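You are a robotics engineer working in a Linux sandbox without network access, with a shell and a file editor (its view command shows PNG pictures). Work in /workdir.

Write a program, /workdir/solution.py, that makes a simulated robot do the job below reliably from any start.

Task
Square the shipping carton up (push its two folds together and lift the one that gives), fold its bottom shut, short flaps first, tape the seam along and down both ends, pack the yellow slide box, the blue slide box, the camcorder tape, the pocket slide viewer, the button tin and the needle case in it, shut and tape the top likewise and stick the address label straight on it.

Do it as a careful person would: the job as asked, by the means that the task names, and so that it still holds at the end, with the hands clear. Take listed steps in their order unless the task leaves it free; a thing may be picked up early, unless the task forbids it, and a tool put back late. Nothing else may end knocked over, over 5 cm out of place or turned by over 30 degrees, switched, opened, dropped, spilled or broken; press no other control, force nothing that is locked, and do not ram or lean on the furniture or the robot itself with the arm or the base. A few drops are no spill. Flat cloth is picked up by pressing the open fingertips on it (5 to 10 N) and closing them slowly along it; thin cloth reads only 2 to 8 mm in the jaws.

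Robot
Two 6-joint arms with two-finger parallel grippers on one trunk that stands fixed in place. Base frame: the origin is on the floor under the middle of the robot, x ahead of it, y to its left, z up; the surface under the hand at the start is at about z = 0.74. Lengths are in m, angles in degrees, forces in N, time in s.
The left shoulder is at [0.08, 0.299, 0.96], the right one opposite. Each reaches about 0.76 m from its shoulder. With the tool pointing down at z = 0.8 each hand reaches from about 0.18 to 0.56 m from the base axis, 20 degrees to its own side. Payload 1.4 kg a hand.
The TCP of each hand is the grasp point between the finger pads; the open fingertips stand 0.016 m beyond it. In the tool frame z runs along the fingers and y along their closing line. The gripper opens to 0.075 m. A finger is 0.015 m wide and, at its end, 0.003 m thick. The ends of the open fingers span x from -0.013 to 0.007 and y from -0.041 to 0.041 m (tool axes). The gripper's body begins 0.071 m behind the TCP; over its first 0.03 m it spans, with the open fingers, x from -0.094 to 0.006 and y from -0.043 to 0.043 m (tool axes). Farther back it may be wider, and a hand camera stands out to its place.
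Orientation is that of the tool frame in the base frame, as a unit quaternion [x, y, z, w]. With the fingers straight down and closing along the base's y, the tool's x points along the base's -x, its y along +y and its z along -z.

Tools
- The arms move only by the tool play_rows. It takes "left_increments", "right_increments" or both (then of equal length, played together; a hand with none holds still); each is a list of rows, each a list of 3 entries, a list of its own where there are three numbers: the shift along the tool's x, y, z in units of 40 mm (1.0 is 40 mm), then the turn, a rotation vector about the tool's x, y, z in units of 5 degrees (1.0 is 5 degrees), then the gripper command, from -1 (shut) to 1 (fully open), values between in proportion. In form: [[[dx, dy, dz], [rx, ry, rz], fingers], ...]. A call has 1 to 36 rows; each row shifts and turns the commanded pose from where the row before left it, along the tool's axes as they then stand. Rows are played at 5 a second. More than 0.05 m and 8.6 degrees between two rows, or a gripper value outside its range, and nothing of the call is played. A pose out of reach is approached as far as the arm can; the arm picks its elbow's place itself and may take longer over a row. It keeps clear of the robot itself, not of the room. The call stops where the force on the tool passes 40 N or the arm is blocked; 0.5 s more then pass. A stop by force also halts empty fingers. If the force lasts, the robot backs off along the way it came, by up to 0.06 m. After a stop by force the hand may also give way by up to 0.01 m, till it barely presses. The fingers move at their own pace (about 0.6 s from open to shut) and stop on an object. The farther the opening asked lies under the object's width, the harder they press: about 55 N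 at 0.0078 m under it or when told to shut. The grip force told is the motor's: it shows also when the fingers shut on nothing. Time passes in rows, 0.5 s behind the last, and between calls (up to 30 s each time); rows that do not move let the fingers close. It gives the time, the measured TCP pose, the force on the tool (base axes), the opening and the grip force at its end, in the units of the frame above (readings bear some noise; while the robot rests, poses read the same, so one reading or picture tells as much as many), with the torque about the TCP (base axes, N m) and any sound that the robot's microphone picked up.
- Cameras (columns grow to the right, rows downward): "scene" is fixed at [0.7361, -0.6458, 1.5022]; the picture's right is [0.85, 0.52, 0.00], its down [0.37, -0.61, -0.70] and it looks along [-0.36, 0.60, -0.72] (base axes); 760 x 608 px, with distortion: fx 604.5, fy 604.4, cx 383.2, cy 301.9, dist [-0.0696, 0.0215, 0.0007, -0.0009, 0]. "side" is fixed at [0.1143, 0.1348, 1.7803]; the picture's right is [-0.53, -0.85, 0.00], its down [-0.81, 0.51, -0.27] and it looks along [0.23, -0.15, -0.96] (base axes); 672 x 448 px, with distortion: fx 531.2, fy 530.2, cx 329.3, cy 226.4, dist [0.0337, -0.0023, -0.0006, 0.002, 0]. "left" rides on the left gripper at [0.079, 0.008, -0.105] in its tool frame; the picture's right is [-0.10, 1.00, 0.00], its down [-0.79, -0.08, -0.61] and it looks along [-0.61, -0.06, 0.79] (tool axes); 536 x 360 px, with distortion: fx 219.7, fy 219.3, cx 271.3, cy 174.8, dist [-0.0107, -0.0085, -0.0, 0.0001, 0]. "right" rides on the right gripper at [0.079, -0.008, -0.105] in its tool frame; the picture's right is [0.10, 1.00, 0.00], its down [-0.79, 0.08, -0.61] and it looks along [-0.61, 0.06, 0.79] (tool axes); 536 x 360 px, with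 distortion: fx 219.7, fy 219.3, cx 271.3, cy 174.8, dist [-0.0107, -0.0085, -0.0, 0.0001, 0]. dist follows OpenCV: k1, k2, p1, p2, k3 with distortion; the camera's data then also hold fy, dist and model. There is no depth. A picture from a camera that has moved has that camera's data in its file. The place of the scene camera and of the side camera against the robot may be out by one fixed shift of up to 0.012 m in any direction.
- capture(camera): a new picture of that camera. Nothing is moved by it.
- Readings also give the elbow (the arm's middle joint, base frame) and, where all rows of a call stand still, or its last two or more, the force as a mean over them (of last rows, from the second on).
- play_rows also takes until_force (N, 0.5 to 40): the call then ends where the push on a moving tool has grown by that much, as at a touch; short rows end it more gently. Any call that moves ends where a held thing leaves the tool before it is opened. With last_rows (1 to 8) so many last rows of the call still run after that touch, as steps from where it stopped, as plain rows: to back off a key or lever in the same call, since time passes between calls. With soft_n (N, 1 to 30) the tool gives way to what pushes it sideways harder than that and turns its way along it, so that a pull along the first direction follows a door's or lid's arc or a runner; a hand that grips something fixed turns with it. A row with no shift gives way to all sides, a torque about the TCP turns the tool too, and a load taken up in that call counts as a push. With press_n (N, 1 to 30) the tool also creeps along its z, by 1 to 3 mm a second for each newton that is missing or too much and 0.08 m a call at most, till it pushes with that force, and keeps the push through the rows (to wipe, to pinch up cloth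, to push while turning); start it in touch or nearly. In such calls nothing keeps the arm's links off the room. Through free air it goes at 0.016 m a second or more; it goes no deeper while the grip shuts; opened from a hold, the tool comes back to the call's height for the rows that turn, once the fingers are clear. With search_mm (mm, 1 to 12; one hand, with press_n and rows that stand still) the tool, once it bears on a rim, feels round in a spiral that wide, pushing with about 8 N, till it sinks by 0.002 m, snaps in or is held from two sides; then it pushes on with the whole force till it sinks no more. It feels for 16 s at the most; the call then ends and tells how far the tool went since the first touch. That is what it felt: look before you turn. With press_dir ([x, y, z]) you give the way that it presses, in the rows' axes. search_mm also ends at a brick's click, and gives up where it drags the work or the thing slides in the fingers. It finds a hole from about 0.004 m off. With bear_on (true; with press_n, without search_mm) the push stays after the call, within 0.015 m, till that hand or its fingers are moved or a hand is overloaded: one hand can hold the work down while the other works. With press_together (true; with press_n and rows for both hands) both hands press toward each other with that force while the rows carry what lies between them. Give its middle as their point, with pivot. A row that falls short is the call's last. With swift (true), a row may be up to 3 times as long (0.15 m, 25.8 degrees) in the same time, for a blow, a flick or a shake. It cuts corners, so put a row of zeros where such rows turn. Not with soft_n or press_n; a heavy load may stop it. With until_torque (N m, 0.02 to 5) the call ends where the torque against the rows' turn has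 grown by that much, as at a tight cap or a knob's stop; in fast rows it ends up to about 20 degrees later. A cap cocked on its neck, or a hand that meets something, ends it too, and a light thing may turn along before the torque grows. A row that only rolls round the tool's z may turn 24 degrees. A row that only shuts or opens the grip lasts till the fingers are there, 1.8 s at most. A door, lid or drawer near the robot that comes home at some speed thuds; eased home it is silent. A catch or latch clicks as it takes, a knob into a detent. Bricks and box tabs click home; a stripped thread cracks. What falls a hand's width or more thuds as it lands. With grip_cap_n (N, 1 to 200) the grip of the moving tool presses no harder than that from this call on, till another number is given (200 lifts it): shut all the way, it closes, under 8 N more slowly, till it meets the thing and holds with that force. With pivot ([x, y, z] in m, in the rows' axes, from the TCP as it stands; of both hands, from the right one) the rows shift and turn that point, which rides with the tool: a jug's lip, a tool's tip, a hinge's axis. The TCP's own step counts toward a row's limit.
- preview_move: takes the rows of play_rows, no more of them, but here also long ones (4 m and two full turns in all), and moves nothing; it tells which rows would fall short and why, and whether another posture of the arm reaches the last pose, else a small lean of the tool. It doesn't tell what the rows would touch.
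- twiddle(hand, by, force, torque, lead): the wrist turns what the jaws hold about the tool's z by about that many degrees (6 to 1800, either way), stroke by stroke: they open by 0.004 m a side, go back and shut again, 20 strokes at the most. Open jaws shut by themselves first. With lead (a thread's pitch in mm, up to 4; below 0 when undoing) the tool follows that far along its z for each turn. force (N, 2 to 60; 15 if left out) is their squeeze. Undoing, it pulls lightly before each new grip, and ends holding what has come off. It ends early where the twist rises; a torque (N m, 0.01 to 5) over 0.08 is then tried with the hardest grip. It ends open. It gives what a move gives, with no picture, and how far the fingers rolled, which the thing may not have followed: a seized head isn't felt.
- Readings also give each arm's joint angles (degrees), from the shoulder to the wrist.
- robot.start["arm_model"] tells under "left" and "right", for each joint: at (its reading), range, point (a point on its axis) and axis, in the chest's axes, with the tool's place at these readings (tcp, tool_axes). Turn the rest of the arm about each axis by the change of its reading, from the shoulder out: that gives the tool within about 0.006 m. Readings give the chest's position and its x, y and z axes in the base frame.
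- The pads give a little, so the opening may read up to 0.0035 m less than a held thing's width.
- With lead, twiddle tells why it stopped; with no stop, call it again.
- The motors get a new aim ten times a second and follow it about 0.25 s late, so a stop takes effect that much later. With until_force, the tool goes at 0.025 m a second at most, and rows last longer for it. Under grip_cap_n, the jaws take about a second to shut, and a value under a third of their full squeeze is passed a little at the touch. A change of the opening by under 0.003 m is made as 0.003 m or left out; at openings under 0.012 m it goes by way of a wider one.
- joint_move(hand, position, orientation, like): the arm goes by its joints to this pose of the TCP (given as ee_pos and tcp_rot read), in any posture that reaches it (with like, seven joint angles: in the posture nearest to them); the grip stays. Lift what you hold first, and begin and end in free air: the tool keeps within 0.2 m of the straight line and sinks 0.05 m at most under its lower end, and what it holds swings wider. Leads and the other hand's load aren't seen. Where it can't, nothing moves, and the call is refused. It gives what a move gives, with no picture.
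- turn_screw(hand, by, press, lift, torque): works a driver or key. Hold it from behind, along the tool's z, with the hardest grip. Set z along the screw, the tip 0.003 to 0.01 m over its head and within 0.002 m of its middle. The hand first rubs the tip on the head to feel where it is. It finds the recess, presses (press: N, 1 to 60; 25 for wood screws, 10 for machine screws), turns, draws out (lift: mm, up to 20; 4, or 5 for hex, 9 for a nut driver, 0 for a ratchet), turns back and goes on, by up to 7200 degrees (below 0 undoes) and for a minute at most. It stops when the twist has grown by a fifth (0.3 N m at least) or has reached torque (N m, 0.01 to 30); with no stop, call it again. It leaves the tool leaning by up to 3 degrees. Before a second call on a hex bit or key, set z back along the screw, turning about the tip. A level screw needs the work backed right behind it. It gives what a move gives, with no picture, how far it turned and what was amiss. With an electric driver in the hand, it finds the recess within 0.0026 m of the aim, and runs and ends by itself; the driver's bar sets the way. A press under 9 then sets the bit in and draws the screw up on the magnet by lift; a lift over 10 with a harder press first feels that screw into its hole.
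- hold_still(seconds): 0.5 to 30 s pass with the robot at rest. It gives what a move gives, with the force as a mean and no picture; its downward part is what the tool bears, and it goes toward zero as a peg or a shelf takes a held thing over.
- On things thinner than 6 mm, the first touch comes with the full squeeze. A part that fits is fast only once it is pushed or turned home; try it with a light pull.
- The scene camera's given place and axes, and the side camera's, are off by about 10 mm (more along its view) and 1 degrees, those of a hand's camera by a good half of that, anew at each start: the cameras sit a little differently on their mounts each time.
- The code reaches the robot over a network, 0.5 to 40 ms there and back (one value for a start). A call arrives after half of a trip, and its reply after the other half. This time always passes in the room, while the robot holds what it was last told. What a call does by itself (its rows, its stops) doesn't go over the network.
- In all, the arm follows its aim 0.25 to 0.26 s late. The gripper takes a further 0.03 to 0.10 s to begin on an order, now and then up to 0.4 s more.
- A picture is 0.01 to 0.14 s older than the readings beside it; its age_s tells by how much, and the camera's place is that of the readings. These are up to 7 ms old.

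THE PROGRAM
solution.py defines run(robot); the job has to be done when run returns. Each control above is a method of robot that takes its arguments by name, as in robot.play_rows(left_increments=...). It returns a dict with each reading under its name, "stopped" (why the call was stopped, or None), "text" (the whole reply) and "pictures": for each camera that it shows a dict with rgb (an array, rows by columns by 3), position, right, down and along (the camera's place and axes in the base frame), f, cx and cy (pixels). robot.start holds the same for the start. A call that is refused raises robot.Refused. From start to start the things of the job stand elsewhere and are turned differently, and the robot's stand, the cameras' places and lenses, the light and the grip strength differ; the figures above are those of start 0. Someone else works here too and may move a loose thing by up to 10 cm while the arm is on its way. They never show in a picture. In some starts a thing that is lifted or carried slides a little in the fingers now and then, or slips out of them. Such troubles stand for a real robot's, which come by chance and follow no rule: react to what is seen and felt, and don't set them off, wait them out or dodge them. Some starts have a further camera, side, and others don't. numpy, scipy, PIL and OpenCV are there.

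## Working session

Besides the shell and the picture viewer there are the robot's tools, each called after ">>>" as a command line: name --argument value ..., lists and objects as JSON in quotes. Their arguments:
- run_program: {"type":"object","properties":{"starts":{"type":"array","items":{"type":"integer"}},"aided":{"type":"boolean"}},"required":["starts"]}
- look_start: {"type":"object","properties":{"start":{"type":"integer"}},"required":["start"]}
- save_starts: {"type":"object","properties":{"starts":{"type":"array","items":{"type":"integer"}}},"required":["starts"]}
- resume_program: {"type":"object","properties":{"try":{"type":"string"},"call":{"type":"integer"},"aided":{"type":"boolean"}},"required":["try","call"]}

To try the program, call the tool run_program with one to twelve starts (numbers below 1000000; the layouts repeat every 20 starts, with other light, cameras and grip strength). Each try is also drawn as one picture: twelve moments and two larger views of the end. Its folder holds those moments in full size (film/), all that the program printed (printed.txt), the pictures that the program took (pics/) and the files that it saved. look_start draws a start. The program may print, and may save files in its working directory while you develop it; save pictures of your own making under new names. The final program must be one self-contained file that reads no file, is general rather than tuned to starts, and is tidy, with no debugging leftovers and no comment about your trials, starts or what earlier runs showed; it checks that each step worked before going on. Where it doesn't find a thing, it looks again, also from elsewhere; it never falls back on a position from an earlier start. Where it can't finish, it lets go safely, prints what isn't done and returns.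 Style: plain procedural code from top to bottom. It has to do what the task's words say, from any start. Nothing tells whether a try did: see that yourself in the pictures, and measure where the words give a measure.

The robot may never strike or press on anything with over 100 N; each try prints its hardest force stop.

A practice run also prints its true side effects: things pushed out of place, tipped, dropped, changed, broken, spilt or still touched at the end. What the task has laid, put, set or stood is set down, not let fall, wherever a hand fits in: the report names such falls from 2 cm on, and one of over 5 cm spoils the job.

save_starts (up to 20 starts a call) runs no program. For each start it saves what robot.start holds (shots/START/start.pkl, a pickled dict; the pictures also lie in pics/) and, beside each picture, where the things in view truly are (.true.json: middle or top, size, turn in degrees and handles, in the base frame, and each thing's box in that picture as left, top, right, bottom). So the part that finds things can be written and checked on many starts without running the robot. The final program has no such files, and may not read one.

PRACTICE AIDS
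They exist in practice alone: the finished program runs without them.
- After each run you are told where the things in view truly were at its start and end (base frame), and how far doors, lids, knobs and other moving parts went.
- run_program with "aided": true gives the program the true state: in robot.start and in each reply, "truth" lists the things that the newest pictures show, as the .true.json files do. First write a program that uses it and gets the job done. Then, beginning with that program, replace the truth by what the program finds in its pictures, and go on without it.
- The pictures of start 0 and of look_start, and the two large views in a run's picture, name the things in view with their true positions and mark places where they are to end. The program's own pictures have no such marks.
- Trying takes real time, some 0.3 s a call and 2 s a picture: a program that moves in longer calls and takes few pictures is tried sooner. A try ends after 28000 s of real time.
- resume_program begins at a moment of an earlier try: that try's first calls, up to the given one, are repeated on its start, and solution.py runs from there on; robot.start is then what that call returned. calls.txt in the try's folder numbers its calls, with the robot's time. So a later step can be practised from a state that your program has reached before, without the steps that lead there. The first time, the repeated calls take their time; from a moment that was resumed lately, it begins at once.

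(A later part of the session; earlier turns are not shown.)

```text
truly, at the start (base frame, m): shipping carton middle [0.305, 0.116, 0.751], turned -90.0 degrees; yellow slide box middle [0.44, 0.301, 0.764], turned 0.0 degrees; shipping carton inside top [0.263, 0.116, 0.827], turned -90.0 degrees; blue slide box middle [0.47, 0.415, 0.764], turned -111.0 degrees; camcorder tape middle [0.33, 0.301, 0.758], turned 0.0 degrees; pocket slide viewer middle [0.225, 0.301, 0.766], turned -90.0 degrees; button tin middle [0.225, 0.389, 0.762], turned -90.0 degrees; needle case middle [0.314, 0.428, 0.759], turned -31.0 degrees; address label middle [0.411, -0.384, 0.824], turned -90.0 degrees; shipping carton back wall middle [0.306, -0.034, 0.76], turned to 178.0 degrees (shut 90.0, open 0.0); shipping carton back bottom flap middle [0.219, -0.034, 0.76], turned to 0.0 degrees (shut 90.0, open 0.0); packing board middle [0.335, 0.011, 0.744], turned -90.0 degrees; shipping carton front bottom flap middle [0.219, 0.116, 0.751], turned to 0.0 degrees (shut 90.0, open 0.0); shipping carton right wall middle [0.306, -0.069, 0.753], turned to 2.0 degrees (shut 90.0, open 0.0); shipping carton right bottom flap middle [0.223, -0.069, 0.753], turned to -0.0 degrees (shut 90.0, open 0.0); shipping carton left wall middle [0.305, 0.151, 0.757], turned to 2.0 degrees (shut 90.0, open 0.0)
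truly, at the end (base frame, m): shipping carton middle [0.431, 0.05, 0.799], turned -60.0 degrees; yellow slide box middle [0.402, 0.03, 0.769], turned -57.0 degrees; shipping carton inside top [0.365, 0.012, 0.757], turned -60.0 degrees; blue slide box middle [0.336, -0.008, 0.769], turned 120.0 degrees; camcorder tape middle [0.381, 0.023, 0.793], turned -60.0 degrees; pocket slide viewer middle [0.435, -0.034, 0.773], turned -150.0 degrees; button tin middle [0.369, -0.071, 0.769], turned 90.0 degrees; needle case middle [0.335, -0.006, 0.794], turned -59.0 degrees; address label middle [0.372, 0.009, 0.849], turned 29.0 degrees; shipping carton left top flap middle [0.33, 0.073, 0.843], turned to 89.8 degrees (shut 90.0, open 0.0); red tape gun middle [0.349, -0.243, 0.778], turned 5.0 degrees; shipping carton left wall middle [0.31, 0.105, 0.799], turned to 87.6 degrees (shut 90.0, open 0.0); label feeder middle [0.438, -0.383, 0.786], turned -92.0 degrees; shipping carton front top flap middle [0.398, 0.031, 0.847], turned to 90.0 degrees (shut 90.0, open 0.0); shipping carton right top flap middle [0.402, -0.055, 0.843], turned to 89.8 degrees (shut 90.0, open 0.0); shipping carton back top flap middle [0.335, -0.013, 0.847], turned to 90.1 degrees (shut 90.0, open 0.0)
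truly, parts that move: shipping carton back wall turns from 90 (shut) to 0 (open) degrees: 178 at the start, 88.4 to 178 on the way, 92.4 at the end; shipping carton back bottom flap turns from 90 (shut) to 0 (open) degrees: 0 at the start, -3.3 to 90 on the way, 90 at the end; shipping carton front bottom flap turns from 90 (shut) to 0 (open) degrees: 0 at the start, -5.1 to 90.3 on the way, 90 at the end; shipping carton right wall turns from 90 (shut) to 0 (open) degrees: 2 at the start, 2 to 135 on the way, 87.6 at the end; shipping carton right bottom flap turns from 90 (shut) to 0 (open) degrees: -0 at the start, -0 to 104 on the way, 89.7 at the end; shipping carton left wall turns from 90 (shut) to 0 (open) degrees: 2 at the start, 2 to 135 on the way, 87.6 at the end; shipping carton left bottom flap turns from 90 (shut) to 0 (open) degrees: 0 at the start, 0 to 106.4 on the way, 89.7 at the end; shipping carton left top flap turns from 90 (shut) to 0 (open) degrees: 0 at the start, 0 to 117.6 on the way, 89.8 at the end

start 4710: the program ran to its end; ended at 487 s after 371 calls; force stops 0; side effects: none; picture: runs/076_start4710/film.png
truly, at the start (base frame, m): shipping carton middle [0.308, 0.083, 0.751], turned -89.0 degrees; yellow slide box middle [0.495, -0.021, 0.764], turned -62.0 degrees; shipping carton inside top [0.266, 0.083, 0.827], turned -89.0 degrees; blue slide box middle [0.485, 0.115, 0.764], turned -86.0 degrees; camcorder tape middle [0.235, 0.454, 0.755], turned 84.0 degrees; pocket slide viewer middle [0.224, 0.267, 0.766], turned -89.0 degrees; button tin middle [0.223, 0.355, 0.762], turned -89.0 degrees; needle case middle [0.33, 0.381, 0.759], turned 10.0 degrees; address label middle [0.422, -0.415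, 0.824], turned -89.0 degrees; shipping carton back bottom flap middle [0.224, -0.068, 0.76], turned to 0.0 degrees (shut 90.0, open 0.0); shipping carton back wall middle [0.31, -0.066, 0.76], turned to 178.0 degrees (shut 90.0, open 0.0); shipping carton right bottom flap middle [0.229, -0.103, 0.753], turned to -0.0 degrees (shut 90.0, open 0.0); shipping carton right wall middle [0.311, -0.102, 0.753], turned to 2.0 degrees (shut 90.0, open 0.0); packing board middle [0.34, -0.021, 0.744], turned -89.0 degrees; shipping carton front bottom flap middle [0.221, 0.082, 0.751], turned to 0.0 degrees (shut 90.0, open 0.0); shipping carton back top flap middle [0.397, -0.065, 0.76], turned to 0.0 degrees (shut 90.0, open 0.0)
truly, at the end (base frame, m): shipping carton middle [0.341, -0.143, 0.873], turned -52.0 degrees; yellow slide box middle [0.392, 0.292, 0.764], turned -63.0 degrees; shipping carton inside top [0.401, -0.095, 0.915], turned -52.0 degrees; blue slide box middle [0.46, 0.405, 0.764], turned -85.0 degrees; camcorder tape middle [0.235, 0.455, 0.755], turned 85.0 degrees; pocket slide viewer middle [0.224, 0.267, 0.766], turned -89.0 degrees; button tin middle [0.223, 0.355, 0.762], turned -89.0 degrees; needle case middle [0.33, 0.381, 0.759], turned 10.0 degrees; address label middle [0.422, -0.415, 0.824], turned -89.0 degrees; shipping carton front bottom flap middle [0.365, -0.124, 0.945], turned to 52.2 degrees (shut 90.0, open 0.0); shipping carton right bottom flap middle [0.448, -0.153, 0.919], turned to 87.5 degrees (shut 90.0, open 0.0); shipping carton right wall middle [0.472, -0.183, 0.873], turned to 89.4 degrees (shut 90.0, open 0.0); red tape gun middle [0.198, -0.509, 0.791], turned 98.0 degrees; shipping carton left bottom flap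 middle [0.356, -0.038, 0.919], turned to 87.5 degrees (shut 90.0, open 0.0); shipping carton back bottom flap middle [0.439, -0.067, 0.944], turned to 52.5 degrees (shut 90.0, open 0.0); shipping carton front top flap middle [0.342, -0.143, 0.787], turned to 0.6 degrees (shut 90.0, open 0.0)
truly, parts that move: shipping carton back bottom flap turns from 90 (shut) to 0 (open) degrees: 0 at the start, -5.6 to 90.3 on the way, 52.5 at the end; shipping carton back wall turns from 90 (shut) to 0 (open) degrees: 178 at the start, 45 to 178 on the way, 90.6 at the end; shipping carton right bottom flap turns from 90 (shut) to 0 (open) degrees: -0 at the start, -0 to 109.6 on the way, 87.5 at the end; shipping carton right wall turns from 90 (shut) to 0 (open) degrees: 2 at the start, 2 to 135 on the way, 89.4 at the end; shipping carton front bottom flap turns from 90 (shut) to 0 (open) degrees: 0 at the start, -5.7 to 90.3 on the way, 52.2 at the end; shipping carton back top flap turns from 90 (shut) to 0 (open) degrees: 0 at the start, -3.2 to 0.4 on the way, -1.1 at the end; shipping carton left wall turns from 90 (shut) to 0 (open) degrees: 2 at the start, 2 to 135 on the way, 89.4 at the end; shipping carton left bottom flap turns from 90 (shut) to 0 (open) degrees: 0 at the start, 0 to 101.3 on the way, 87.5 at the end
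Stopped: the tape gun is nowhere to be seen. Not done: tape the bottom, turn the carton over, pack the goods, fold the top shut, tape the top, stick the label on, put the tape gun back.

start 4814: the program ran to its end; ended at 1080 s after 856 calls; force stops 0; side effects: none; picture: runs/076_start4814/film.png
truly, at the start (base frame, m): shipping carton middle [0.313, 0.042, 0.751], turned -90.0 degrees; yellow slide box middle [0.533, 0.29, 0.762], turned 116.0 degrees; shipping carton inside top [0.271, 0.042, 0.827], turned -90.0 degrees; blue slide box middle [0.485, 0.381, 0.764], turned 169.0 degrees; camcorder tape middle [0.336, 0.227, 0.758], turned 0.0 degrees; pocket slide viewer middle [0.231, 0.227, 0.766], turned -90.0 degrees; button tin middle [0.268, 0.307, 0.762], turned -75.0 degrees; needle case middle [0.345, 0.374, 0.759], turned 103.0 degrees; address label middle [0.421, -0.457, 0.824], turned -90.0 degrees; shipping carton back bottom flap middle [0.227, -0.108, 0.76], turned to 0.0 degrees (shut 90.0, open 0.0); shipping carton back wall middle [0.314, -0.108, 0.76], turned to 178.0 degrees (shut 90.0, open 0.0); shipping carton front bottom flap middle [0.226, 0.042, 0.751], turned to 0.0 degrees (shut 90.0, open 0.0); shipping carton left bottom flap middle [0.23, 0.077, 0.757], turned to 0.0 degrees (shut 90.0, open 0.0); shipping carton left wall middle [0.312, 0.077, 0.757], turned to 2.0 degrees (shut 90.0, open 0.0); packing board middle [0.343, -0.062, 0.744], turned -90.0 degrees; shipping carton right bottom flap middle [0.231, -0.143, 0.753], turned to -0.0 degrees (shut 90.0, open 0.0)
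truly, at the end (base frame, m): shipping carton middle [0.49, -0.036, 0.799], turned -54.0 degrees; yellow slide box middle [0.458, -0.062, 0.769], turned 127.0 degrees; shipping carton inside top [0.428, -0.082, 0.757], turned -54.0 degrees; blue slide box middle [0.402, -0.103, 0.771], turned 125.0 degrees; camcorder tape middle [0.449, -0.064, 0.793], turned -57.0 degrees; pocket slide viewer middle [0.504, -0.115, 0.773], turned -50.0 degrees; button tin middle [0.446, -0.158, 0.769], turned -51.0 degrees; needle case middle [0.399, -0.103, 0.796], turned 125.0 degrees; address label middle [0.419, -0.085, 0.849], turned 36.0 degrees; red tape gun middle [0.355, -0.315, 0.778], turned 5.0 degrees; shipping carton back top flap middle [0.399, -0.107, 0.847], turned to 90.2 degrees (shut 90.0, open 0.0); shipping carton back wall middle [0.368, -0.13, 0.799], turned to 91.4 degrees (shut 90.0, open 0.0); shipping carton right top flap middle [0.472, -0.143, 0.843], turned to 89.9 degrees (shut 90.0, open 0.0); label feeder middle [0.447, -0.457, 0.786], turned -90.0 degrees; shipping carton left top flap middle [0.386, -0.023, 0.843], turned to 89.9 degrees (shut 90.0, open 0.0); shipping carton right wall middle [0.495, -0.173, 0.799], turned to 88.6 degrees (shut 90.0, open 0.0)
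truly, parts that move: shipping carton back bottom flap turns from 90 (shut) to 0 (open) degrees: 0 at the start, -4.9 to 90 on the way, 90 at the end; shipping carton back wall turns from 90 (shut) to 0 (open) degrees: 178 at the start, 45 to 178 on the way, 91.4 at the end; shipping carton front bottom flap turns from 90 (shut) to 0 (open) degrees: 0 at the start, -4.9 to 90.3 on the way, 90 at the end; shipping carton left bottom flap turns from 90 (shut) to 0 (open) degrees: 0 at the start, 0 to 98.6 on the way, 89.7 at the end; shipping carton left wall turns from 90 (shut) to 0 (open) degrees: 2 at the start, 2 to 135 on the way, 88.6 at the end; shipping carton right bottom flap turns from 90 (shut) to 0 (open) degrees: -0 at the start, -0 to 105.3 on the way, 89.7 at the end; shipping carton right wall turns from 90 (shut) to 0 (open) degrees: 2 at the start, 2 to 135 on the way, 88.6 at the end; shipping carton right top flap turns from 90 (shut) to 0 (open) degrees: -0 at the start, -2.8 to 113.2 on the way, 89.9 at the end

start 4900: the program ran to its end; ended at 1193 s after 935 calls; force stops 0; side effects: none; picture: runs/076_start4900/film.png
truly, at the start (base frame, m): shipping carton middle [0.31, 0.005, 0.751], turned -90.0 degrees; yellow slide box middle [0.485, 0.156, 0.764], turned 136.0 degrees; shipping carton inside top [0.268, 0.005, 0.827], turned -90.0 degrees; blue slide box middle [0.543, 0.26, 0.761], turned -159.0 degrees; camcorder tape middle [0.376, 0.163, 0.758], turned -99.0 degrees; pocket slide viewer middle [0.294, 0.358, 0.766], turned 151.0 degrees; button tin middle [0.283, 0.17, 0.762], turned 133.0 degrees; needle case middle [0.335, 0.275, 0.759], turned 0.0 degrees; address label middle [0.415,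 -0.495, 0.824], turned -90.0 degrees; shipping carton back wall middle [0.31, -0.145, 0.76], turned to 178.0 degrees (shut 90.0, open 0.0); shipping carton back bottom flap middle [0.224, -0.145, 0.76], turned to 0.0 degrees (shut 90.0, open 0.0); shipping carton front bottom flap middle [0.224, 0.005, 0.751], turned to 0.0 degrees (shut 90.0, open 0.0); shipping carton left wall middle [0.31, 0.04, 0.757], turned to 2.0 degrees (shut 90.0, open 0.0); packing board middle [0.34, -0.1, 0.744], turned -90.0 degrees; shipping carton left bottom flap middle [0.228, 0.04, 0.757], turned to 0.0 degrees (shut 90.0, open 0.0); shipping carton right wall middle [0.31, -0.18, 0.753], turned to 2.0 degrees (shut 90.0, open 0.0)
truly, at the end (base frame, m): shipping carton middle [0.504, -0.054, 0.799], turned -55.0 degrees; yellow slide box middle [0.466, -0.072, 0.769], turned 127.0 degrees; shipping carton inside top [0.44, -0.098, 0.757], turned -55.0 degrees; blue slide box middle [0.41, -0.116, 0.769], turned 124.0 degrees; camcorder tape middle [0.456, -0.083, 0.793], turned -55.0 degrees; button tin middle [0.45, -0.171, 0.769], turned 75.0 degrees; needle case middle [0.409, -0.117, 0.794], turned -56.0 degrees; address label middle [0.446, -0.1, 0.849], turned 35.0 degrees; shipping carton back top flap middle [0.409, -0.12, 0.847], turned to 90.3 degrees (shut 90.0, open 0.0); red tape gun middle [0.354, -0.355, 0.778], turned 5.0 degrees; shipping carton back wall middle [0.377, -0.141, 0.799], turned to 90.1 degrees (shut 90.0, open 0.0); shipping carton right top flap middle [0.482, -0.158, 0.843], turned to 90.0 degrees (shut 90.0, open 0.0); shipping carton left top flap middle [0.399, -0.037, 0.843], turned to 90.0 degrees (shut 90.0, open 0.0); shipping carton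 right wall middle [0.504, -0.19, 0.799], turned to 89.9 degrees (shut 90.0, open 0.0); shipping carton front top flap middle [0.472, -0.076, 0.847], turned to 90.2 degrees (shut 90.0, open 0.0); label feeder middle [0.441, -0.495, 0.786], turned -90.0 degrees
truly, parts that move: shipping carton back wall turns from 90 (shut) to 0 (open) degrees: 178 at the start, 45 to 178 on the way, 90.1 at the end; shipping carton back bottom flap turns from 90 (shut) to 0 (open) degrees: 0 at the start, -2.2 to 90.3 on the way, 90 at the end; shipping carton front bottom flap turns from 90 (shut) to 0 (open) degrees: 0 at the start, -5 to 90.3 on the way, 90 at the end; shipping carton left wall turns from 90 (shut) to 0 (open) degrees: 2 at the start, 2 to 135 on the way, 89.9 at the end; shipping carton left bottom flap turns from 90 (shut) to 0 (open) degrees: 0 at the start, 0 to 112.5 on the way, 89.7 at the end; shipping carton right wall turns from 90 (shut) to 0 (open) degrees: 2 at the start, 2 to 135 on the way, 89.9 at the end; shipping carton right bottom flap turns from 90 (shut) to 0 (open) degrees: -0 at the start, -0 to 106.5 on the way, 89.9 at the end; shipping carton right top flap turns from 90 (shut) to 0 (open) degrees: -0 at the start, -2.5 to 106.8 on the way, 90 at the end

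start 5012: the program ran to its end; ended at 1123 s after 873 calls; force stops 0; side effects: none; picture: runs/076_start5012/film.png
truly, at the start (base frame, m): shipping carton middle [0.309, 0.173, 0.751], turned -91.0 degrees; yellow slide box middle [0.477, 0.408, 0.764], turned -57.0 degrees; shipping carton inside top [0.267, 0.174, 0.827], turned -91.0 degrees; blue slide box middle [0.51, 0.519, 0.764], turned -72.0 degrees; camcorder tape middle [0.368, 0.332, 0.758], turned -74.0 degrees; pocket slide viewer middle [0.231, 0.359, 0.766], turned -91.0 degrees; button tin middle [0.252, 0.509, 0.762], turned -47.0 degrees; needle case middle [0.337, 0.512, 0.759], turned 117.0 degrees; address label middle [0.408, -0.328, 0.824], turned -91.0 degrees; shipping carton back wall middle [0.307, 0.024, 0.76], turned to 178.0 degrees (shut 90.0, open 0.0); shipping carton back bottom flap middle [0.221, 0.025, 0.76], turned to 0.0 degrees (shut 90.0, open 0.0); packing board middle [0.337, 0.068, 0.744], turned -91.0 degrees; shipping carton back top flap middle [0.393, 0.023, 0.76], turned to 0.0 degrees (shut 90.0, open 0.0); shipping carton front bottom flap middle [0.222, 0.174, 0.751], turned to 0.0 degrees (shut 90.0, open 0.0); shipping carton left wall middle [0.309, 0.209, 0.757], turned to 2.0 degrees (shut 90.0, open 0.0); shipping carton left bottom flap middle [0.227, 0.21, 0.757], turned to 0.0 degrees (shut 90.0, open 0.0)
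truly, at the end (base frame, m): shipping carton middle [0.398, 0.108, 0.799], turned -57.0 degrees; yellow slide box middle [0.362, 0.085, 0.769], turned -56.0 degrees; shipping carton inside top [0.334, 0.066, 0.757], turned -57.0 degrees; blue slide box middle [0.306, 0.046, 0.771], turned 122.0 degrees; camcorder tape middle [0.354, 0.077, 0.793], turned -53.0 degrees; pocket slide viewer middle [0.405, 0.029, 0.773], turned 120.0 degrees; button tin middle [0.341, -0.011, 0.769], turned -127.0 degrees; needle case middle [0.304, 0.051, 0.796], turned -58.0 degrees; address label middle [0.33, 0.064, 0.849], turned 33.0 degrees; shipping carton left top flap middle [0.295, 0.127, 0.843], turned to 90.0 degrees (shut 90.0, open 0.0); shipping carton left wall middle [0.273, 0.159, 0.799], turned to 89.1 degrees (shut 90.0, open 0.0); shipping carton front top flap middle [0.366, 0.087, 0.847], turned to 90.3 degrees (shut 90.0, open 0.0); label feeder middle [0.434, -0.328, 0.786], turned -91.0 degrees; red tape gun middle [0.35, -0.188, 0.778], turned 4.0 degrees; shipping carton back top flap middle [0.302, 0.043, 0.847], turned to 90.3 degrees (shut 90.0, open 0.0); shipping carton left bottom flap middle [0.295, 0.127, 0.754], turned to 89.7 degrees (shut 90.0, open 0.0)
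truly, parts that move: shipping carton back wall turns from 90 (shut) to 0 (open) degrees: 178 at the start, 88.8 to 178 on the way, 90.9 at the end; shipping carton back bottom flap turns from 90 (shut) to 0 (open) degrees: 0 at the start, -3.8 to 90.3 on the way, 90 at the end; shipping carton back top flap turns from 90 (shut) to 0 (open) degrees: 0 at the start, -5.3 to 90.3 on the way, 90.3 at the end; shipping carton front bottom flap turns from 90 (shut) to 0 (open) degrees: 0 at the start, -5.2 to 90.3 on the way, 90 at the end; shipping carton left wall turns from 90 (shut) to 0 (open) degrees: 2 at the start, 2 to 135 on the way, 89.1 at the end; shipping carton left bottom flap turns from 90 (shut) to 0 (open) degrees: 0 at the start, 0 to 112.1 on the way, 89.7 at the end; shipping carton left top flap turns from 90 (shut) to 0 (open) degrees: 0 at the start, 0 to 111.4 on the way, 90 at the end; shipping carton front top flap turns from 90 (shut) to 0 (open) degrees: 0 at the start, -14 to 90.3 on the way, 90.3 at the end

start 5107: the program ran to its end; ended at 1170 s after 937 calls; force stops 0; side effects: none; picture: runs/076_start5107/film.png
truly, at the start (base frame, m): shipping carton middle [0.311, 0.124, 0.751], turned -89.0 degrees; yellow slide box middle [0.489, 0.277, 0.764], turned 142.0 degrees; shipping carton inside top [0.269, 0.124, 0.827], turned -89.0 degrees; blue slide box middle [0.529, 0.453, 0.762], turned -1.0 degrees; camcorder tape middle [0.371, 0.315, 0.758], turned -50.0 degrees; pocket slide viewer middle [0.263, 0.388, 0.766], turned 94.0 degrees; button tin middle [0.249, 0.476, 0.762], turned 178.0 degrees; needle case middle [0.335, 0.474, 0.759], turned -92.0 degrees; address label middle [0.421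, -0.374, 0.824], turned -89.0 degrees; shipping carton back wall middle [0.313, -0.026, 0.76], turned to 178.0 degrees (shut 90.0, open 0.0); shipping carton back bottom flap middle [0.226, -0.026, 0.76], turned to 0.0 degrees (shut 90.0, open 0.0); packing board middle [0.342, 0.02, 0.744], turned -89.0 degrees; shipping carton right wall middle [0.313, -0.061, 0.753], turned to 2.0 degrees (shut 90.0, open 0.0); shipping carton right bottom flap middle [0.231, -0.062, 0.753], turned to -0.0 degrees (shut 90.0, open 0.0); shipping carton front bottom flap middle [0.225, 0.123, 0.751], turned to 0.0 degrees (shut 90.0, open 0.0); shipping carton left wall middle [0.311, 0.159, 0.757], turned to 2.0 degrees (shut 90.0, open 0.0)
truly, at the end (base frame, m): shipping carton middle [0.442, 0.055, 0.799], turned -62.0 degrees; yellow slide box middle [0.404, 0.037, 0.769], turned 120.0 degrees; shipping carton inside top [0.374, 0.02, 0.757], turned -62.0 degrees; blue slide box middle [0.345, 0.005, 0.769], turned -65.0 degrees; pocket slide viewer middle [0.442, -0.023, 0.773], turned -64.0 degrees; button tin middle [0.379, -0.06, 0.769], turned 37.0 degrees; needle case middle [0.343, 0.002, 0.794], turned 118.0 degrees; address label middle [0.376, 0.018, 0.849], turned 28.0 degrees; shipping carton left top flap middle [0.342, 0.084, 0.843], turned to 89.8 degrees (shut 90.0, open 0.0); red tape gun middle [0.358, -0.235, 0.778], turned 5.0 degrees; shipping carton left wall middle [0.323, 0.117, 0.799], turned to 88.2 degrees (shut 90.0, open 0.0); label feeder middle [0.448, -0.375, 0.786], turned -89.0 degrees; shipping carton front top flap middle [0.408, 0.038, 0.847], turned to 90.0 degrees (shut 90.0, open 0.0); shipping carton right top flap middle [0.408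, -0.048, 0.843], turned to 89.8 degrees (shut 90.0, open 0.0); shipping carton back top flap middle [0.342, -0.002, 0.847], turned to 90.1 degrees (shut 90.0, open 0.0); shipping carton right wall middle [0.427, -0.081, 0.799], turned to 88.2 degrees (shut 90.0, open 0.0)
truly, parts that move: shipping carton back wall turns from 90 (shut) to 0 (open) degrees: 178 at the start, 89.4 to 178 on the way, 91.8 at the end; shipping carton back bottom flap turns from 90 (shut) to 0 (open) degrees: 0 at the start, -7.4 to 90 on the way, 90 at the end; shipping carton right wall turns from 90 (shut) to 0 (open) degrees: 2 at the start, 2 to 135 on the way, 88.2 at the end; shipping carton right bottom flap turns from 90 (shut) to 0 (open) degrees: -0 at the start, -0 to 102 on the way, 89.7 at the end; shipping carton front bottom flap turns from 90 (shut) to 0 (open) degrees: 0 at the start, -5 to 90.3 on the way, 90 at the end; shipping carton left wall turns from 90 (shut) to 0 (open) degrees: 2 at the start, 2 to 135 on the way, 88.2 at the end; shipping carton left bottom flap turns from 90 (shut) to 0 (open) degrees: 0 at the start, 0 to 108.8 on the way, 89.7 at the end; shipping carton left top flap turns from 90 (shut) to 0 (open) degrees: 0 at the start, 0 to 114.3 on the way, 89.8 at the end
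```

```bash
cd /workdir; ls runs/076_start4008 runs/076_start4008/film; ls runs/076_start4008/pics | tail -8; tail -42 runs/076_start4008/calls.txt | cut -c1-260
```

```text
runs/076_start4008:
calls.txt
film
film.png
pics
printed.txt
solution.py

runs/076_start4008/film:
00_0s.png
01_37s.png
02_63s.png
03_102s.png
04_137s.png
05_153s.png
06_198s.png
07_237s.png
08_287s.png
09_334s.png
10_375s.png
11_398s.png
304_scene.json
304_scene.png
305_right.json
305_right.png
322_scene.json
322_scene.png
323_left.json
323_left.png
266 335.4 s play_rows
267 336.2 s play_rows
268 337.1 s play_rows
269 338.0 s play_rows
270 339.0 s play_rows
271 340.0 s play_rows
272 340.9 s play_rows
273 348.5 s hold_still
274 350.4 s play_rows
275 350.4 s capture
276 350.5 s capture
277 354.4 s play_rows
278 355.8 s play_rows
279 356.9 s play_rows
280 358.0 s play_rows
281 359.2 s play_rows
282 360.7 s play_rows
283 361.7 s play_rows
284 362.4 s play_rows
285 363.4 s play_rows
286 364.3 s play_rows
287 365.2 s play_rows
288 366.1 s play_rows
289 367.1 s play_rows
290 374.6 s hold_still
291 376.4 s play_rows
292 376.4 s capture
293 376.4 s capture
294 378.4 s play_rows
295 379.3 s play_rows
296 380.2 s play_rows
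297 381.2 s play_rows
298 382.1 s play_rows
299 383.1 s play_rows
300 384.4 s play_rows
301 385.8 s play_rows
302 386.9 s play_rows
303 388.0 s play_rows
304 392.8 s play_rows
305 393.9 s play_rows
306 395.3 s play_rows
307 397.9 s play_rows
```

View /workdir/runs/076_start4008/film.png

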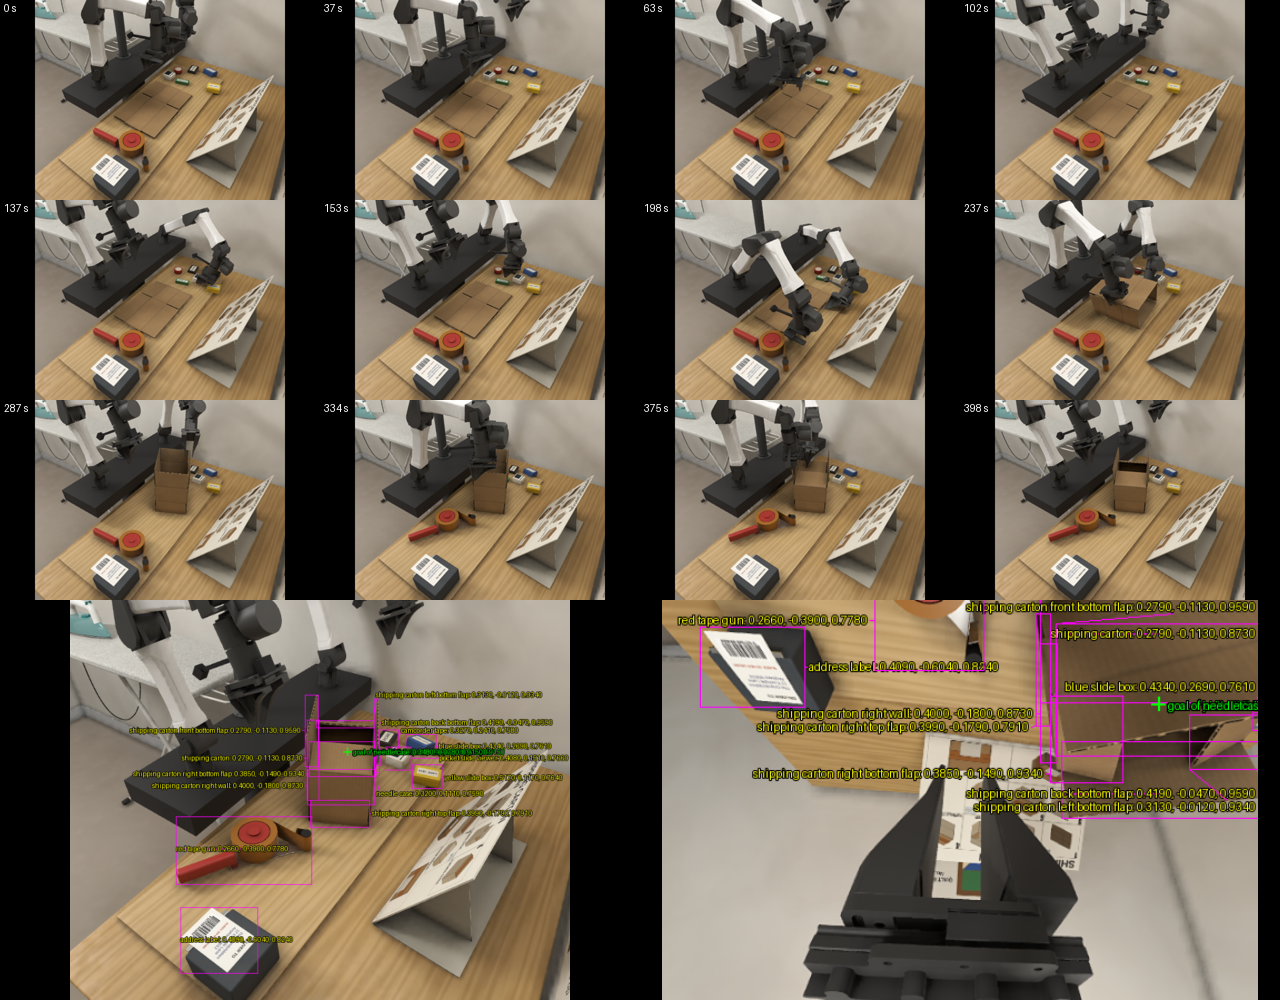

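View /workdir/runs/076_start4710/film.png

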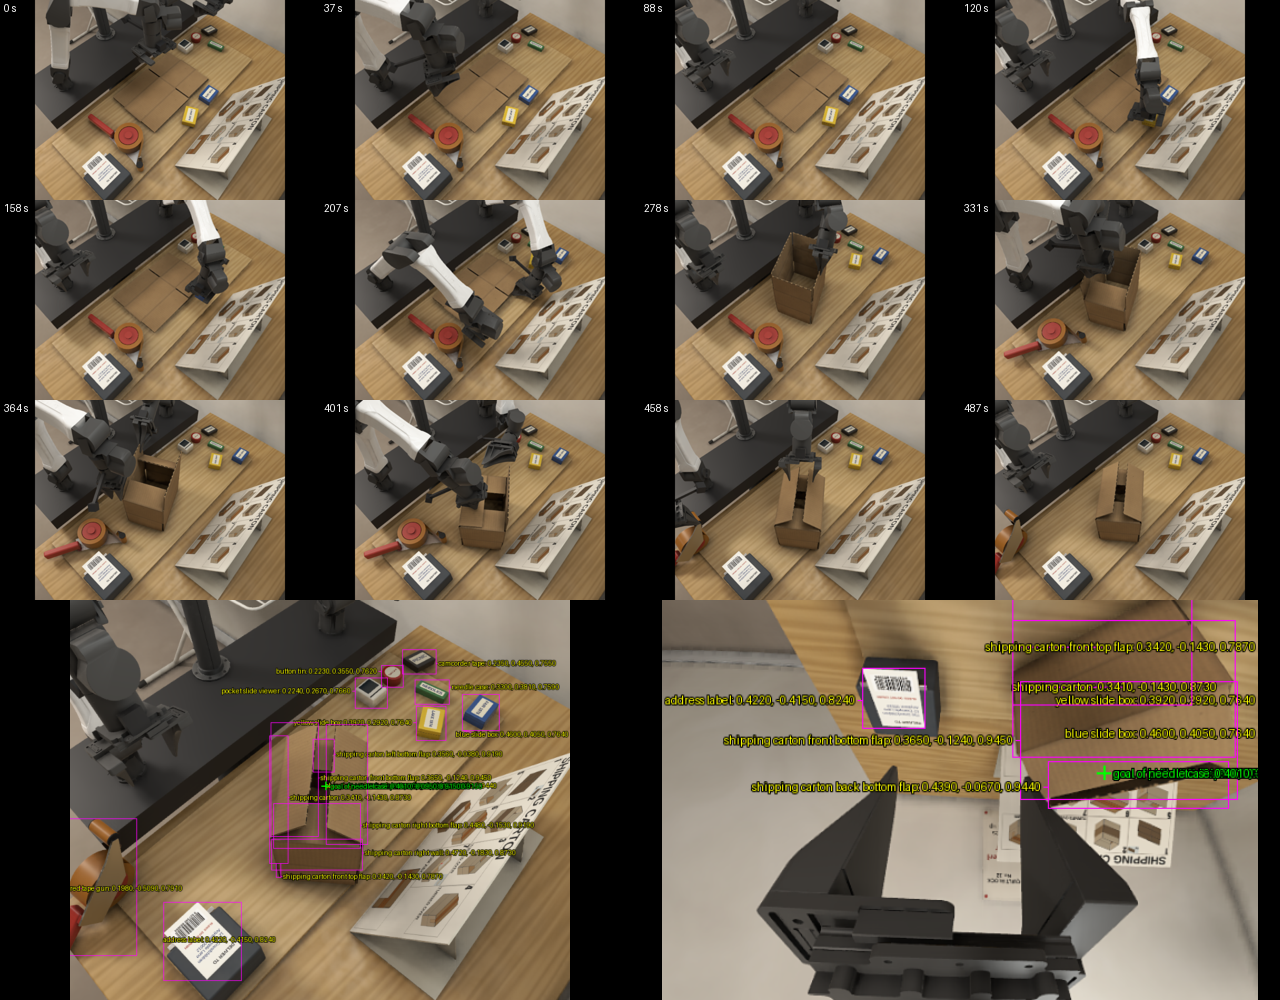

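View /workdir/runs/076_start4313/film.png

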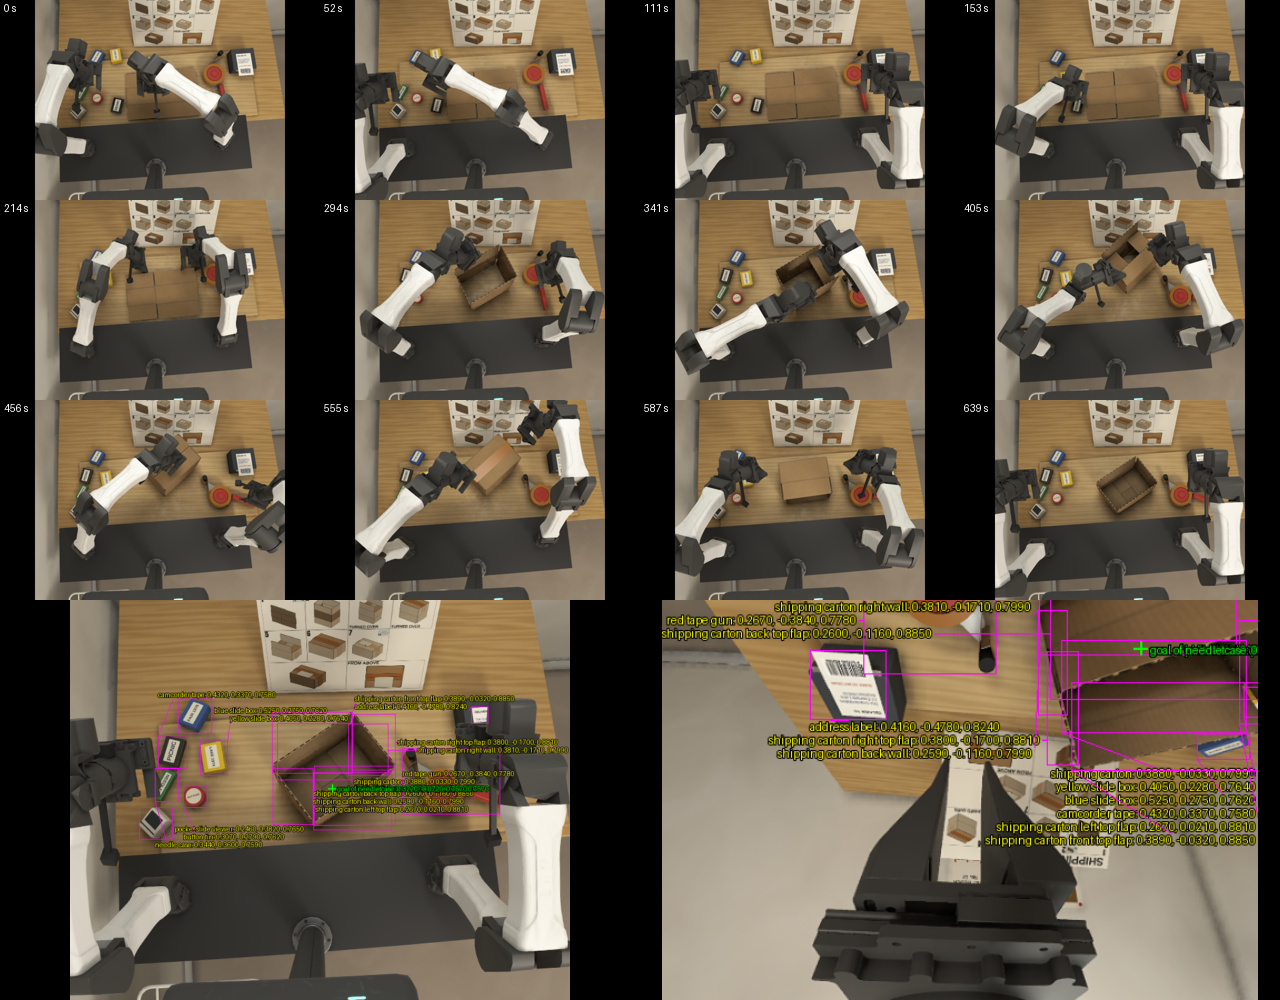

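```bash
cd /workdir && tail -48 runs/076_start4710/calls.txt | tr '\n' ';' ; echo; ls runs/076_start4710/pics | grep png | tail -16 | tr '\n' ' '; echo; tail -40 runs/076_start4313/calls.txt | tr '\n' ';'; ls runs/076_start4313/pics | grep png | tail -6 | tr '\n' ' '; cat tools/dry.py; cat tools/mk.py; cat src/dbg.py
```

```text
324 431.3 s play_rows;325 432.4 s play_rows;326 434.7 s play_rows;327 438.9 s play_rows;328 438.9 s capture;329 439.0 s capture;330 440.9 s play_rows;331 441.6 s play_rows;332 442.3 s play_rows;333 443.2 s play_rows;334 444.6 s play_rows;335 445.7 s play_rows;336 447.2 s play_rows;337 448.2 s play_rows;338 450.7 s play_rows;339 451.7 s play_rows;340 453.0 s play_rows;341 454.4 s play_rows;342 455.7 s play_rows;343 456.9 s play_rows;344 457.6 s play_rows;345 457.6 s capture;346 457.6 s capture;347 458.7 s play_rows;348 459.4 s play_rows;349 460.1 s play_rows;350 461.0 s play_rows;351 461.7 s play_rows;352 462.4 s play_rows;353 463.5 s play_rows;354 465.9 s play_rows;355 467.2 s play_rows;356 467.2 s capture;357 467.3 s capture;358 471.9 s play_rows;359 471.9 s capture;360 473.7 s play_rows;361 473.7 s capture;362 475.3 s play_rows;363 475.3 s capture;364 477.9 s play_rows;365 479.2 s play_rows;366 480.3 s play_rows;367 481.4 s play_rows;368 482.4 s play_rows;369 483.3 s play_rows;370 484.4 s play_rows;371 487.2 s play_rows;
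310_right.png 321_scene.png 322_right.png 336_scene.png 337_left.png 352_scene.png 353_left.png 359_scene.png 360_right.png 376_scene.png 377_left.png 387_scene.png 388_right.png 390_right.png 392_right.png 394_scene.png 
454 600.4 s play_rows;455 603.5 s play_rows;456 604.2 s play_rows;457 605.6 s play_rows;458 606.7 s play_rows;459 607.9 s play_rows;460 607.9 s capture;461 608.0 s capture;462 612.0 s play_rows;463 612.1 s capture;464 612.1 s capture;465 613.7 s play_rows;466 614.6 s play_rows;467 615.4 s play_rows;468 616.1 s play_rows;469 616.9 s play_rows;470 617.6 s play_rows;471 618.4 s play_rows;472 619.1 s play_rows;473 619.9 s play_rows;474 620.6 s play_rows;475 621.3 s play_rows;476 622.1 s play_rows;477 622.8 s play_rows;478 623.6 s play_rows;479 624.3 s play_rows;480 625.1 s play_rows;481 625.8 s play_rows;482 626.5 s play_rows;483 627.3 s play_rows;484 628.7 s play_rows;485 629.5 s play_rows;486 630.6 s play_rows;487 631.8 s play_rows;488 632.9 s play_rows;489 633.9 s play_rows;490 634.9 s play_rows;491 636.0 s play_rows;492 636.8 s joint_move;493 639.0 s play_rows;482_scene.png 483_left.png 493_scene.png 494_left.png 496_scene.png 497_left.png # dry.py layout [-v]: ideal robot, reports reach and clearance by line of job.py
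exec(open('/workdir/tools/lib.py').read())
import traceback,time
LOG={}; HELD=[0]
class Fake:
    Refused=Exception
    def __init__(s): s.T={h:PARK[h].copy() for h in HANDS}; s.w={h:0.075 for h in HANDS}; s.t=0; s.n=0; s.start=s.reply()
    def reply(s):
        r={'stopped':None,'text':'heard: rip snap','t':s.t,'pictures':{}}
        for h in HANDS:
            q=joints_for(h,s.T[h])-FRICTION*S.get('way',{h:0})[h]; k=-SIDE[h]
            if 'push' in S: q=q-give(h,q,S['push'][h],S['contact'][h])-give(h,q,*S['load'][h])
            T=forward(h,q)
            r.update({h+'_ee_pos':T[:3,3],h+'_tcp_rot':Rot.from_matrix(T[:3,:3]).as_quat(),h+'_width':s.w[h],h+'_joint angles':[k*q[0],q[1],0,q[2]+90,q[3],90-k*q[4],k*q[5]]})
        return r
    def hold_still(s,seconds): s.t+=seconds; return s.reply()
    def play_rows(s,**a):
        fr=[f for f in traceback.extract_stack() if f.filename in('job.py','find.py')]; key=STAGE+' '+fr[-1].name+' '+'/'.join(str(f.lineno) for f in fr[-2:]) if fr else STAGE; s.n+=1
        hs=[h for h in HANDS if h+'_increments' in a]
        for i in range(len(a[hs[0]+'_increments'])):
            for h in hs:
                d,r,g=a[h+'_increments'][i]; s.T[h]=s.T[h]@frame(np.array(d)*0.04,turn(r,5)); s.w[h]=max((g+1)*0.0375,HELD[0] if h=='left' else 0.022 if 'right' in S['carried'] else 0.0004)
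            s.t+=0.2; r=s.reply(); q={h:joints_of(r,h) for h in HANDS}; B={h:balls(h,q[h],s.w[h]) for h in HANDS}
            oth=[v for k,v in S['solids'].items() if k!='carton']
            v=[min(margin(h,s.T[h]) for h in hs),apart(*B.values())*1000,min(room(B[h],STAND[:2]) for h in hs)*1000,min(room(B[h],oth) for h in hs)*1000,min(room(B[h],[S['solids']['carton']]) for h in hs)*1000 if 'carton' in S['solids'] and any(f.name in('travel','swing') for f in traceback.extract_stack()) else 999]
            if '-w' in sys.argv and v[1]<6:
                D=np.linalg.norm(B['left'][0][:,None]-B['right'][0],axis=2)-B['left'][1][:,None]-B['right'][1]; say(key,np.unravel_index(D.argmin(),D.shape))
            LOG[key]=np.minimum(LOG.get(key,v),v)
        s.t+=0.5; return s.reply()
def note(*a): pass
mark=rolled=check=note
def require(*a): pass
TR=truth_of(int(sys.argv[1]))
FL=placed(*TR['shipping carton']['centre'][:2],0,0)
def find_flat(f): S['skew']+=6; return f
def shift_frame(b): pass
def views(*a): pass
def taped(p): return True
def pushing(h): return vec(5,5,-5) if h=='right' else vec(12,-5,-5)
def find_carton(folds,*c,**k):
    set_carton(S['carton'],HIGH+FLAP*np.cos(np.radians(min(folds.get(n,0) for n in HINGES))))
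    if folds: S['skew']=0
    return 0.5+S['turned']
def feeder_is_bare(): return True
def find(n,h): set_thing(n,S['things'][n]); return True
def find_gun_in_hand(): return S['gun hold']
_pick,_release=pick,release
def pick(n):
    HELD[0]=GOODS[n][0][1]; G=S['things'][n]; H=best_hold(n,G); h=_pick(n)
    if '-p' in sys.argv: say('  ',STAGE,n,G[:2,3].round(2),'lean %.0f side %.0f'%(np.degrees(np.arcsin(-H[2,0]))-GOODS[n][2],np.degrees(np.arcsin(H[2,1]))))
    return h
def release(*a): HELD[0]=0; _release(*a)
def survey(): pass
def look(c): pass
def locate(*a,**k): pass
def prepared(p): pass
def calibrate(p): pass
def find_all(p):
    S['middle']=FL[1,3]; S['solids']['wall']=frame([0.3,FL[1,3]+0.65,1]),(1,0.1,1); [look_round(h) for h in HANDS]
    for n in GOODS:
        t=TR.get(n,{'centre':[0.23,FL[1,3]+0.185,0.766],'yaw':-90}); set_thing(n,placed(*t['centre'],t['yaw']))
    set_thing('tape gun',FL@placed(0.041,-0.357,0.778,5)); set_thing('address label',FL@frame([0.107,-0.5,0.824])); M=placed(0,0,0,float(os.environ.get('YAW',3)))
    for n,T in S['things'].items(): set_thing(n,M@T)
    return M@FL
def fit(*a,**k): return np.zeros(4),1
def saw(*a): pass
say=print
def print(*a):
    if 'LEANT' in str(a[0]): say(STAGE,[f.lineno for f in traceback.extract_stack() if f.filename=='job.py'],*a)
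STAGE=''
begin(Fake()); S['mount']['right']=frame([0.079,-0.008,-0.105])
for f in (get_ready,open_carton,stand_on_flaps,fold_shut,tape_seam,stand_on_bottom,pack,fold_shut,tape_seam,put_label_on,tidy_up):
    STAGE=n=f.__name__+str(S.get('turned',''))
    try: f()
    except Failed as e: say('FAILED',n,e,[f.lineno for f in traceback.extract_tb(e.__traceback__) if f.filename=='job.py']); break
say(sys.argv[1],'t %.0f calls %d'%(S['robot'].t,S['robot'].n),'[margin arms stand things carton]')
for k,v in LOG.items():
    if '-v' in sys.argv or np.any(v<[5,15,8,0,0]): say('  ',k,v.round().astype(int))
# LAST=stage mk.py [run:ck[=stage] ...]
import sys,pickle,base64,zlib,os,glob
parts=['kin','arm','see','model','find','job','run','dbg','aid']
s=''.join(open(f'src/{p}.py').read() for p in parts)
s+=f"LAST={os.environ.get('LAST')!r}\n"; states=[]
for a in sys.argv[1:]:
    r,ck=a.split(':'); ck,_,stage=ck.partition('='); d=(glob.glob(f'runs/{r}')+glob.glob(f'runs/{r}*'))[0]
    st,n=pickle.load(open(f'{d}/ck_{ck}.pkl','rb')); st['reply']={k:v for k,v in st['reply'].items() if k!='pictures'}
    states.append((st,n,stage or ck)); print('resume',d,n)
s+=f"STATE={base64.b64encode(zlib.compress(pickle.dumps(states))) if states else None!r}\n"
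open('solution.py','w').write(s); compile(s,'solution.py','exec')

import pickle,base64,zlib,time
np.set_printoptions(precision=3,suppress=True,linewidth=200)
say=print; T0=time.time()
def print(*a):
    with open('log.txt','a') as f: say(*a,file=f)
class Counter:
    def __init__(s,robot,n): s.r=robot; s.n=n; s.start=robot.start; s.Refused=robot.Refused; s.truth={}
    def __getattr__(s,k):
        def f(**a):
            if s.n>1900 or time.time()-T0>4200: raise SystemExit('budget')
            out=getattr(s.r,k)(**a); s.n+=1
            if out.get('stopped'): print('  STOP',s.n,out['stopped'][:200])
            for line in out['text'].split('\n'):
                if any(w in line for w in ('sound','short','heard','note')): print('  TXT',s.n,line[:200])
            if k=='capture':
                for t in out.get('truth',[]): s.truth[t['name']]=t
            return out
        return f
def check(name):
    S['base']=BASE; S['nsnap']=NSNAP[0]
    pickle.dump(({k:v for k,v in S.items() if k!='robot'},S['robot'].n),open(f'ck_{name}.pkl','wb'))
    print('CHECK',name,S['robot'].n,'t',S['reply']['t'],'wall',round(time.time()-T0))
NSNAP=[0]
def snap(name,cams=('scene','side'),say=True):
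    S['robot'].truth={}; out=[]
    for c in cams:
        out.append(look(c))
    T=S['robot'].truth
    pickle.dump((out,T,{h:pose(h) for h in HANDS},{k:v for k,v in S['reply'].items() if k not in('pictures','truth')}),open(f'snap_{NSNAP[0]:03d}_{name}.pkl','wb'))
    if say:
        c=T.get('shipping carton',{})
        print(NSNAP[0],name,c.get('centre'),c.get('yaw'),c.get('tilt'),angles(T))
    S['robot'].truth={}
    NSNAP[0]+=1
    return T
def tell(*hands):
    for h in hands:
        P=pose(h); G=S['goal'][h]
        print('   ',h,P[:3,3],'err',((P[:3,3]-G[:3,3])*1000).round(1),rotvec(P[:3,:3]@G[:3,:3].T).round(1),'F',S['reply'][h+'_ft_force'],'w',width(h))
NAMES={}
def start(robot,todo):
    names='cal tube stood folded taped upright packed folded2 taped2 label home'.split(); NAMES.update(zip([t for t,_ in todo],names))
    st=start_state(robot); return todo[names.index(st)+1 if st else 0:names.index(LAST or 'home')+1]
def failed(e):
    import traceback; print('FAILED',e,[f.name for f in traceback.extract_tb(e.__traceback__)][1:]); note('failed','scene','left','right')
def start_state(robot):
    if STATE is None:
        begin(Counter(robot,0)); S['truth0']={t['name']:t for t in robot.start.get('truth',[])}
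        return None
    st,n,STAGE=min(pickle.loads(zlib.decompress(base64.b64decode(STATE))),key=lambda s:abs(s[0]['reply']['t']-robot.start['t'])/1000+sum(abs(np.subtract(s[0]['reply'][k],robot.start[k])).sum() for k in('left_ee_pos','right_ee_pos')))
    BASE[:]=st.get('base',np.eye(4)); NSNAP[0]=st.get('nsnap',0)
    begin(robot); S.update(st); S['robot']=Counter(robot,n)
    S.setdefault('push',{h:np.zeros(3) for h in HANDS})
    S.setdefault('load',{h:(np.zeros(3),np.zeros(3)) for h in HANDS})
    return STAGE
def force(h,at=None):
    at=S['contact'][h] if at is None else at
    q=joints_for(h,reading(S['reply'],h)); T,P,A=chain(h,q+S['offset'][h])
    tau=np.radians(joints_for(h,S['command'][h])-q-give(h,q,*S['load'][h]))*STIFFNESS
    J=np.cross(A,apply(T,at)-P); w=1/(np.radians(FRICTION)*STIFFNESS)
    return np.linalg.lstsq(J*w[:,None],tau*w,rcond=None)[0].round(1)
def tf(*hands):
    print('     ',*[f"{h[0]} {apply(pose(h),S['contact'][h])} e{((apply(pose(h),S['contact'][h])-apply(S['goal'][h],S['contact'][h]))*1000).round().astype(int)} f{force(h)}" for h in hands])
def part(T,n):
    t=T.get('shipping carton '+n); return None if t is None else np.array(t['centre'])
def parts(T):
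    print('     ',' '.join(''.join(w[0] for w in n.split()[2:])+str(t['centre']) for n,t in T.items() if 'now' in t))
def model_parts(th,flap):
    c,s=np.cos(np.radians(th)),np.sin(np.radians(th)); out={}
    walls={'front':(vec(-.075*c,-.075*s,0),Y,.048),'back':(vec(.075*c,.075*s,0),-Y,.048),'right':(vec(.11,0,0),vec(-s,c,0),.044),'left':(vec(-.11,0,0),vec(s,-c,0),.044)}
    for n,(p,inw,h) in walls.items():
        out[n+' wall']=p
        for e,sg in(('bottom',1),('top',-1)):
            a=np.radians(flap.get(f'{n} {e} flap',0)); out[f'{n} {e} flap']=p+sg*Z*(h+.0375*np.cos(a))+inw*.0375*np.sin(a)
    return out
def true_carton(T,guess,th=90):
    obs={n[16:]:np.array(t['centre']) for n,t in T.items() if n.startswith('shipping carton ') and 'now' in t}
    if 'shipping carton' in T: obs['front wall']=np.array(T['shipping carton']['centre'])
    fl={n[16:]:t['now'] for n,t in T.items() if 'now' in t}
    th=fl.get('left wall',fl.get('right wall',180-fl.get('back wall',180-th))); M=model_parts(th,fl)
    def un(x): return frame(guess[:3,3]+x[:3],turn(x[3:],57.3)@guess[:3,:3])
    r=least_squares(lambda x:np.r_[np.ravel([apply(un(x),M[n])-p for n,p in obs.items()]),x*1e-3],np.zeros(6)); C=un(r.x)
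    ('    carton',C[:3,3],'x',C[:3,0],'z',C[:3,2],'head %.1f th %.0f res %.4f'%(np.degrees(np.arctan2(C[1,0],C[0,0])),th,abs(r.fun).max()))
    return C,th
def note(name,*cams):
    if cams: snap(name,cams)
    else: print(name)
    print('     ',*[f"{h[0]} {apply(pose(h),S['contact'][h])} e{((apply(pose(h),S['contact'][h])-apply(S['goal'][h],S['contact'][h]))*1000).round().astype(int)} f{force(h).round().astype(int)} w{width(h)*1000:.1f}" for h in HANDS])
def mark(name): check(name+'%d'%S['turned'])
def rolled(step):
    C=S['carton']; print('   roll',np.round(step,3),(apply(inverse(C)@pose('right'),S['contact']['right'])*1000).round(),(C[:3,:3].T@force('right')).round(1))
```

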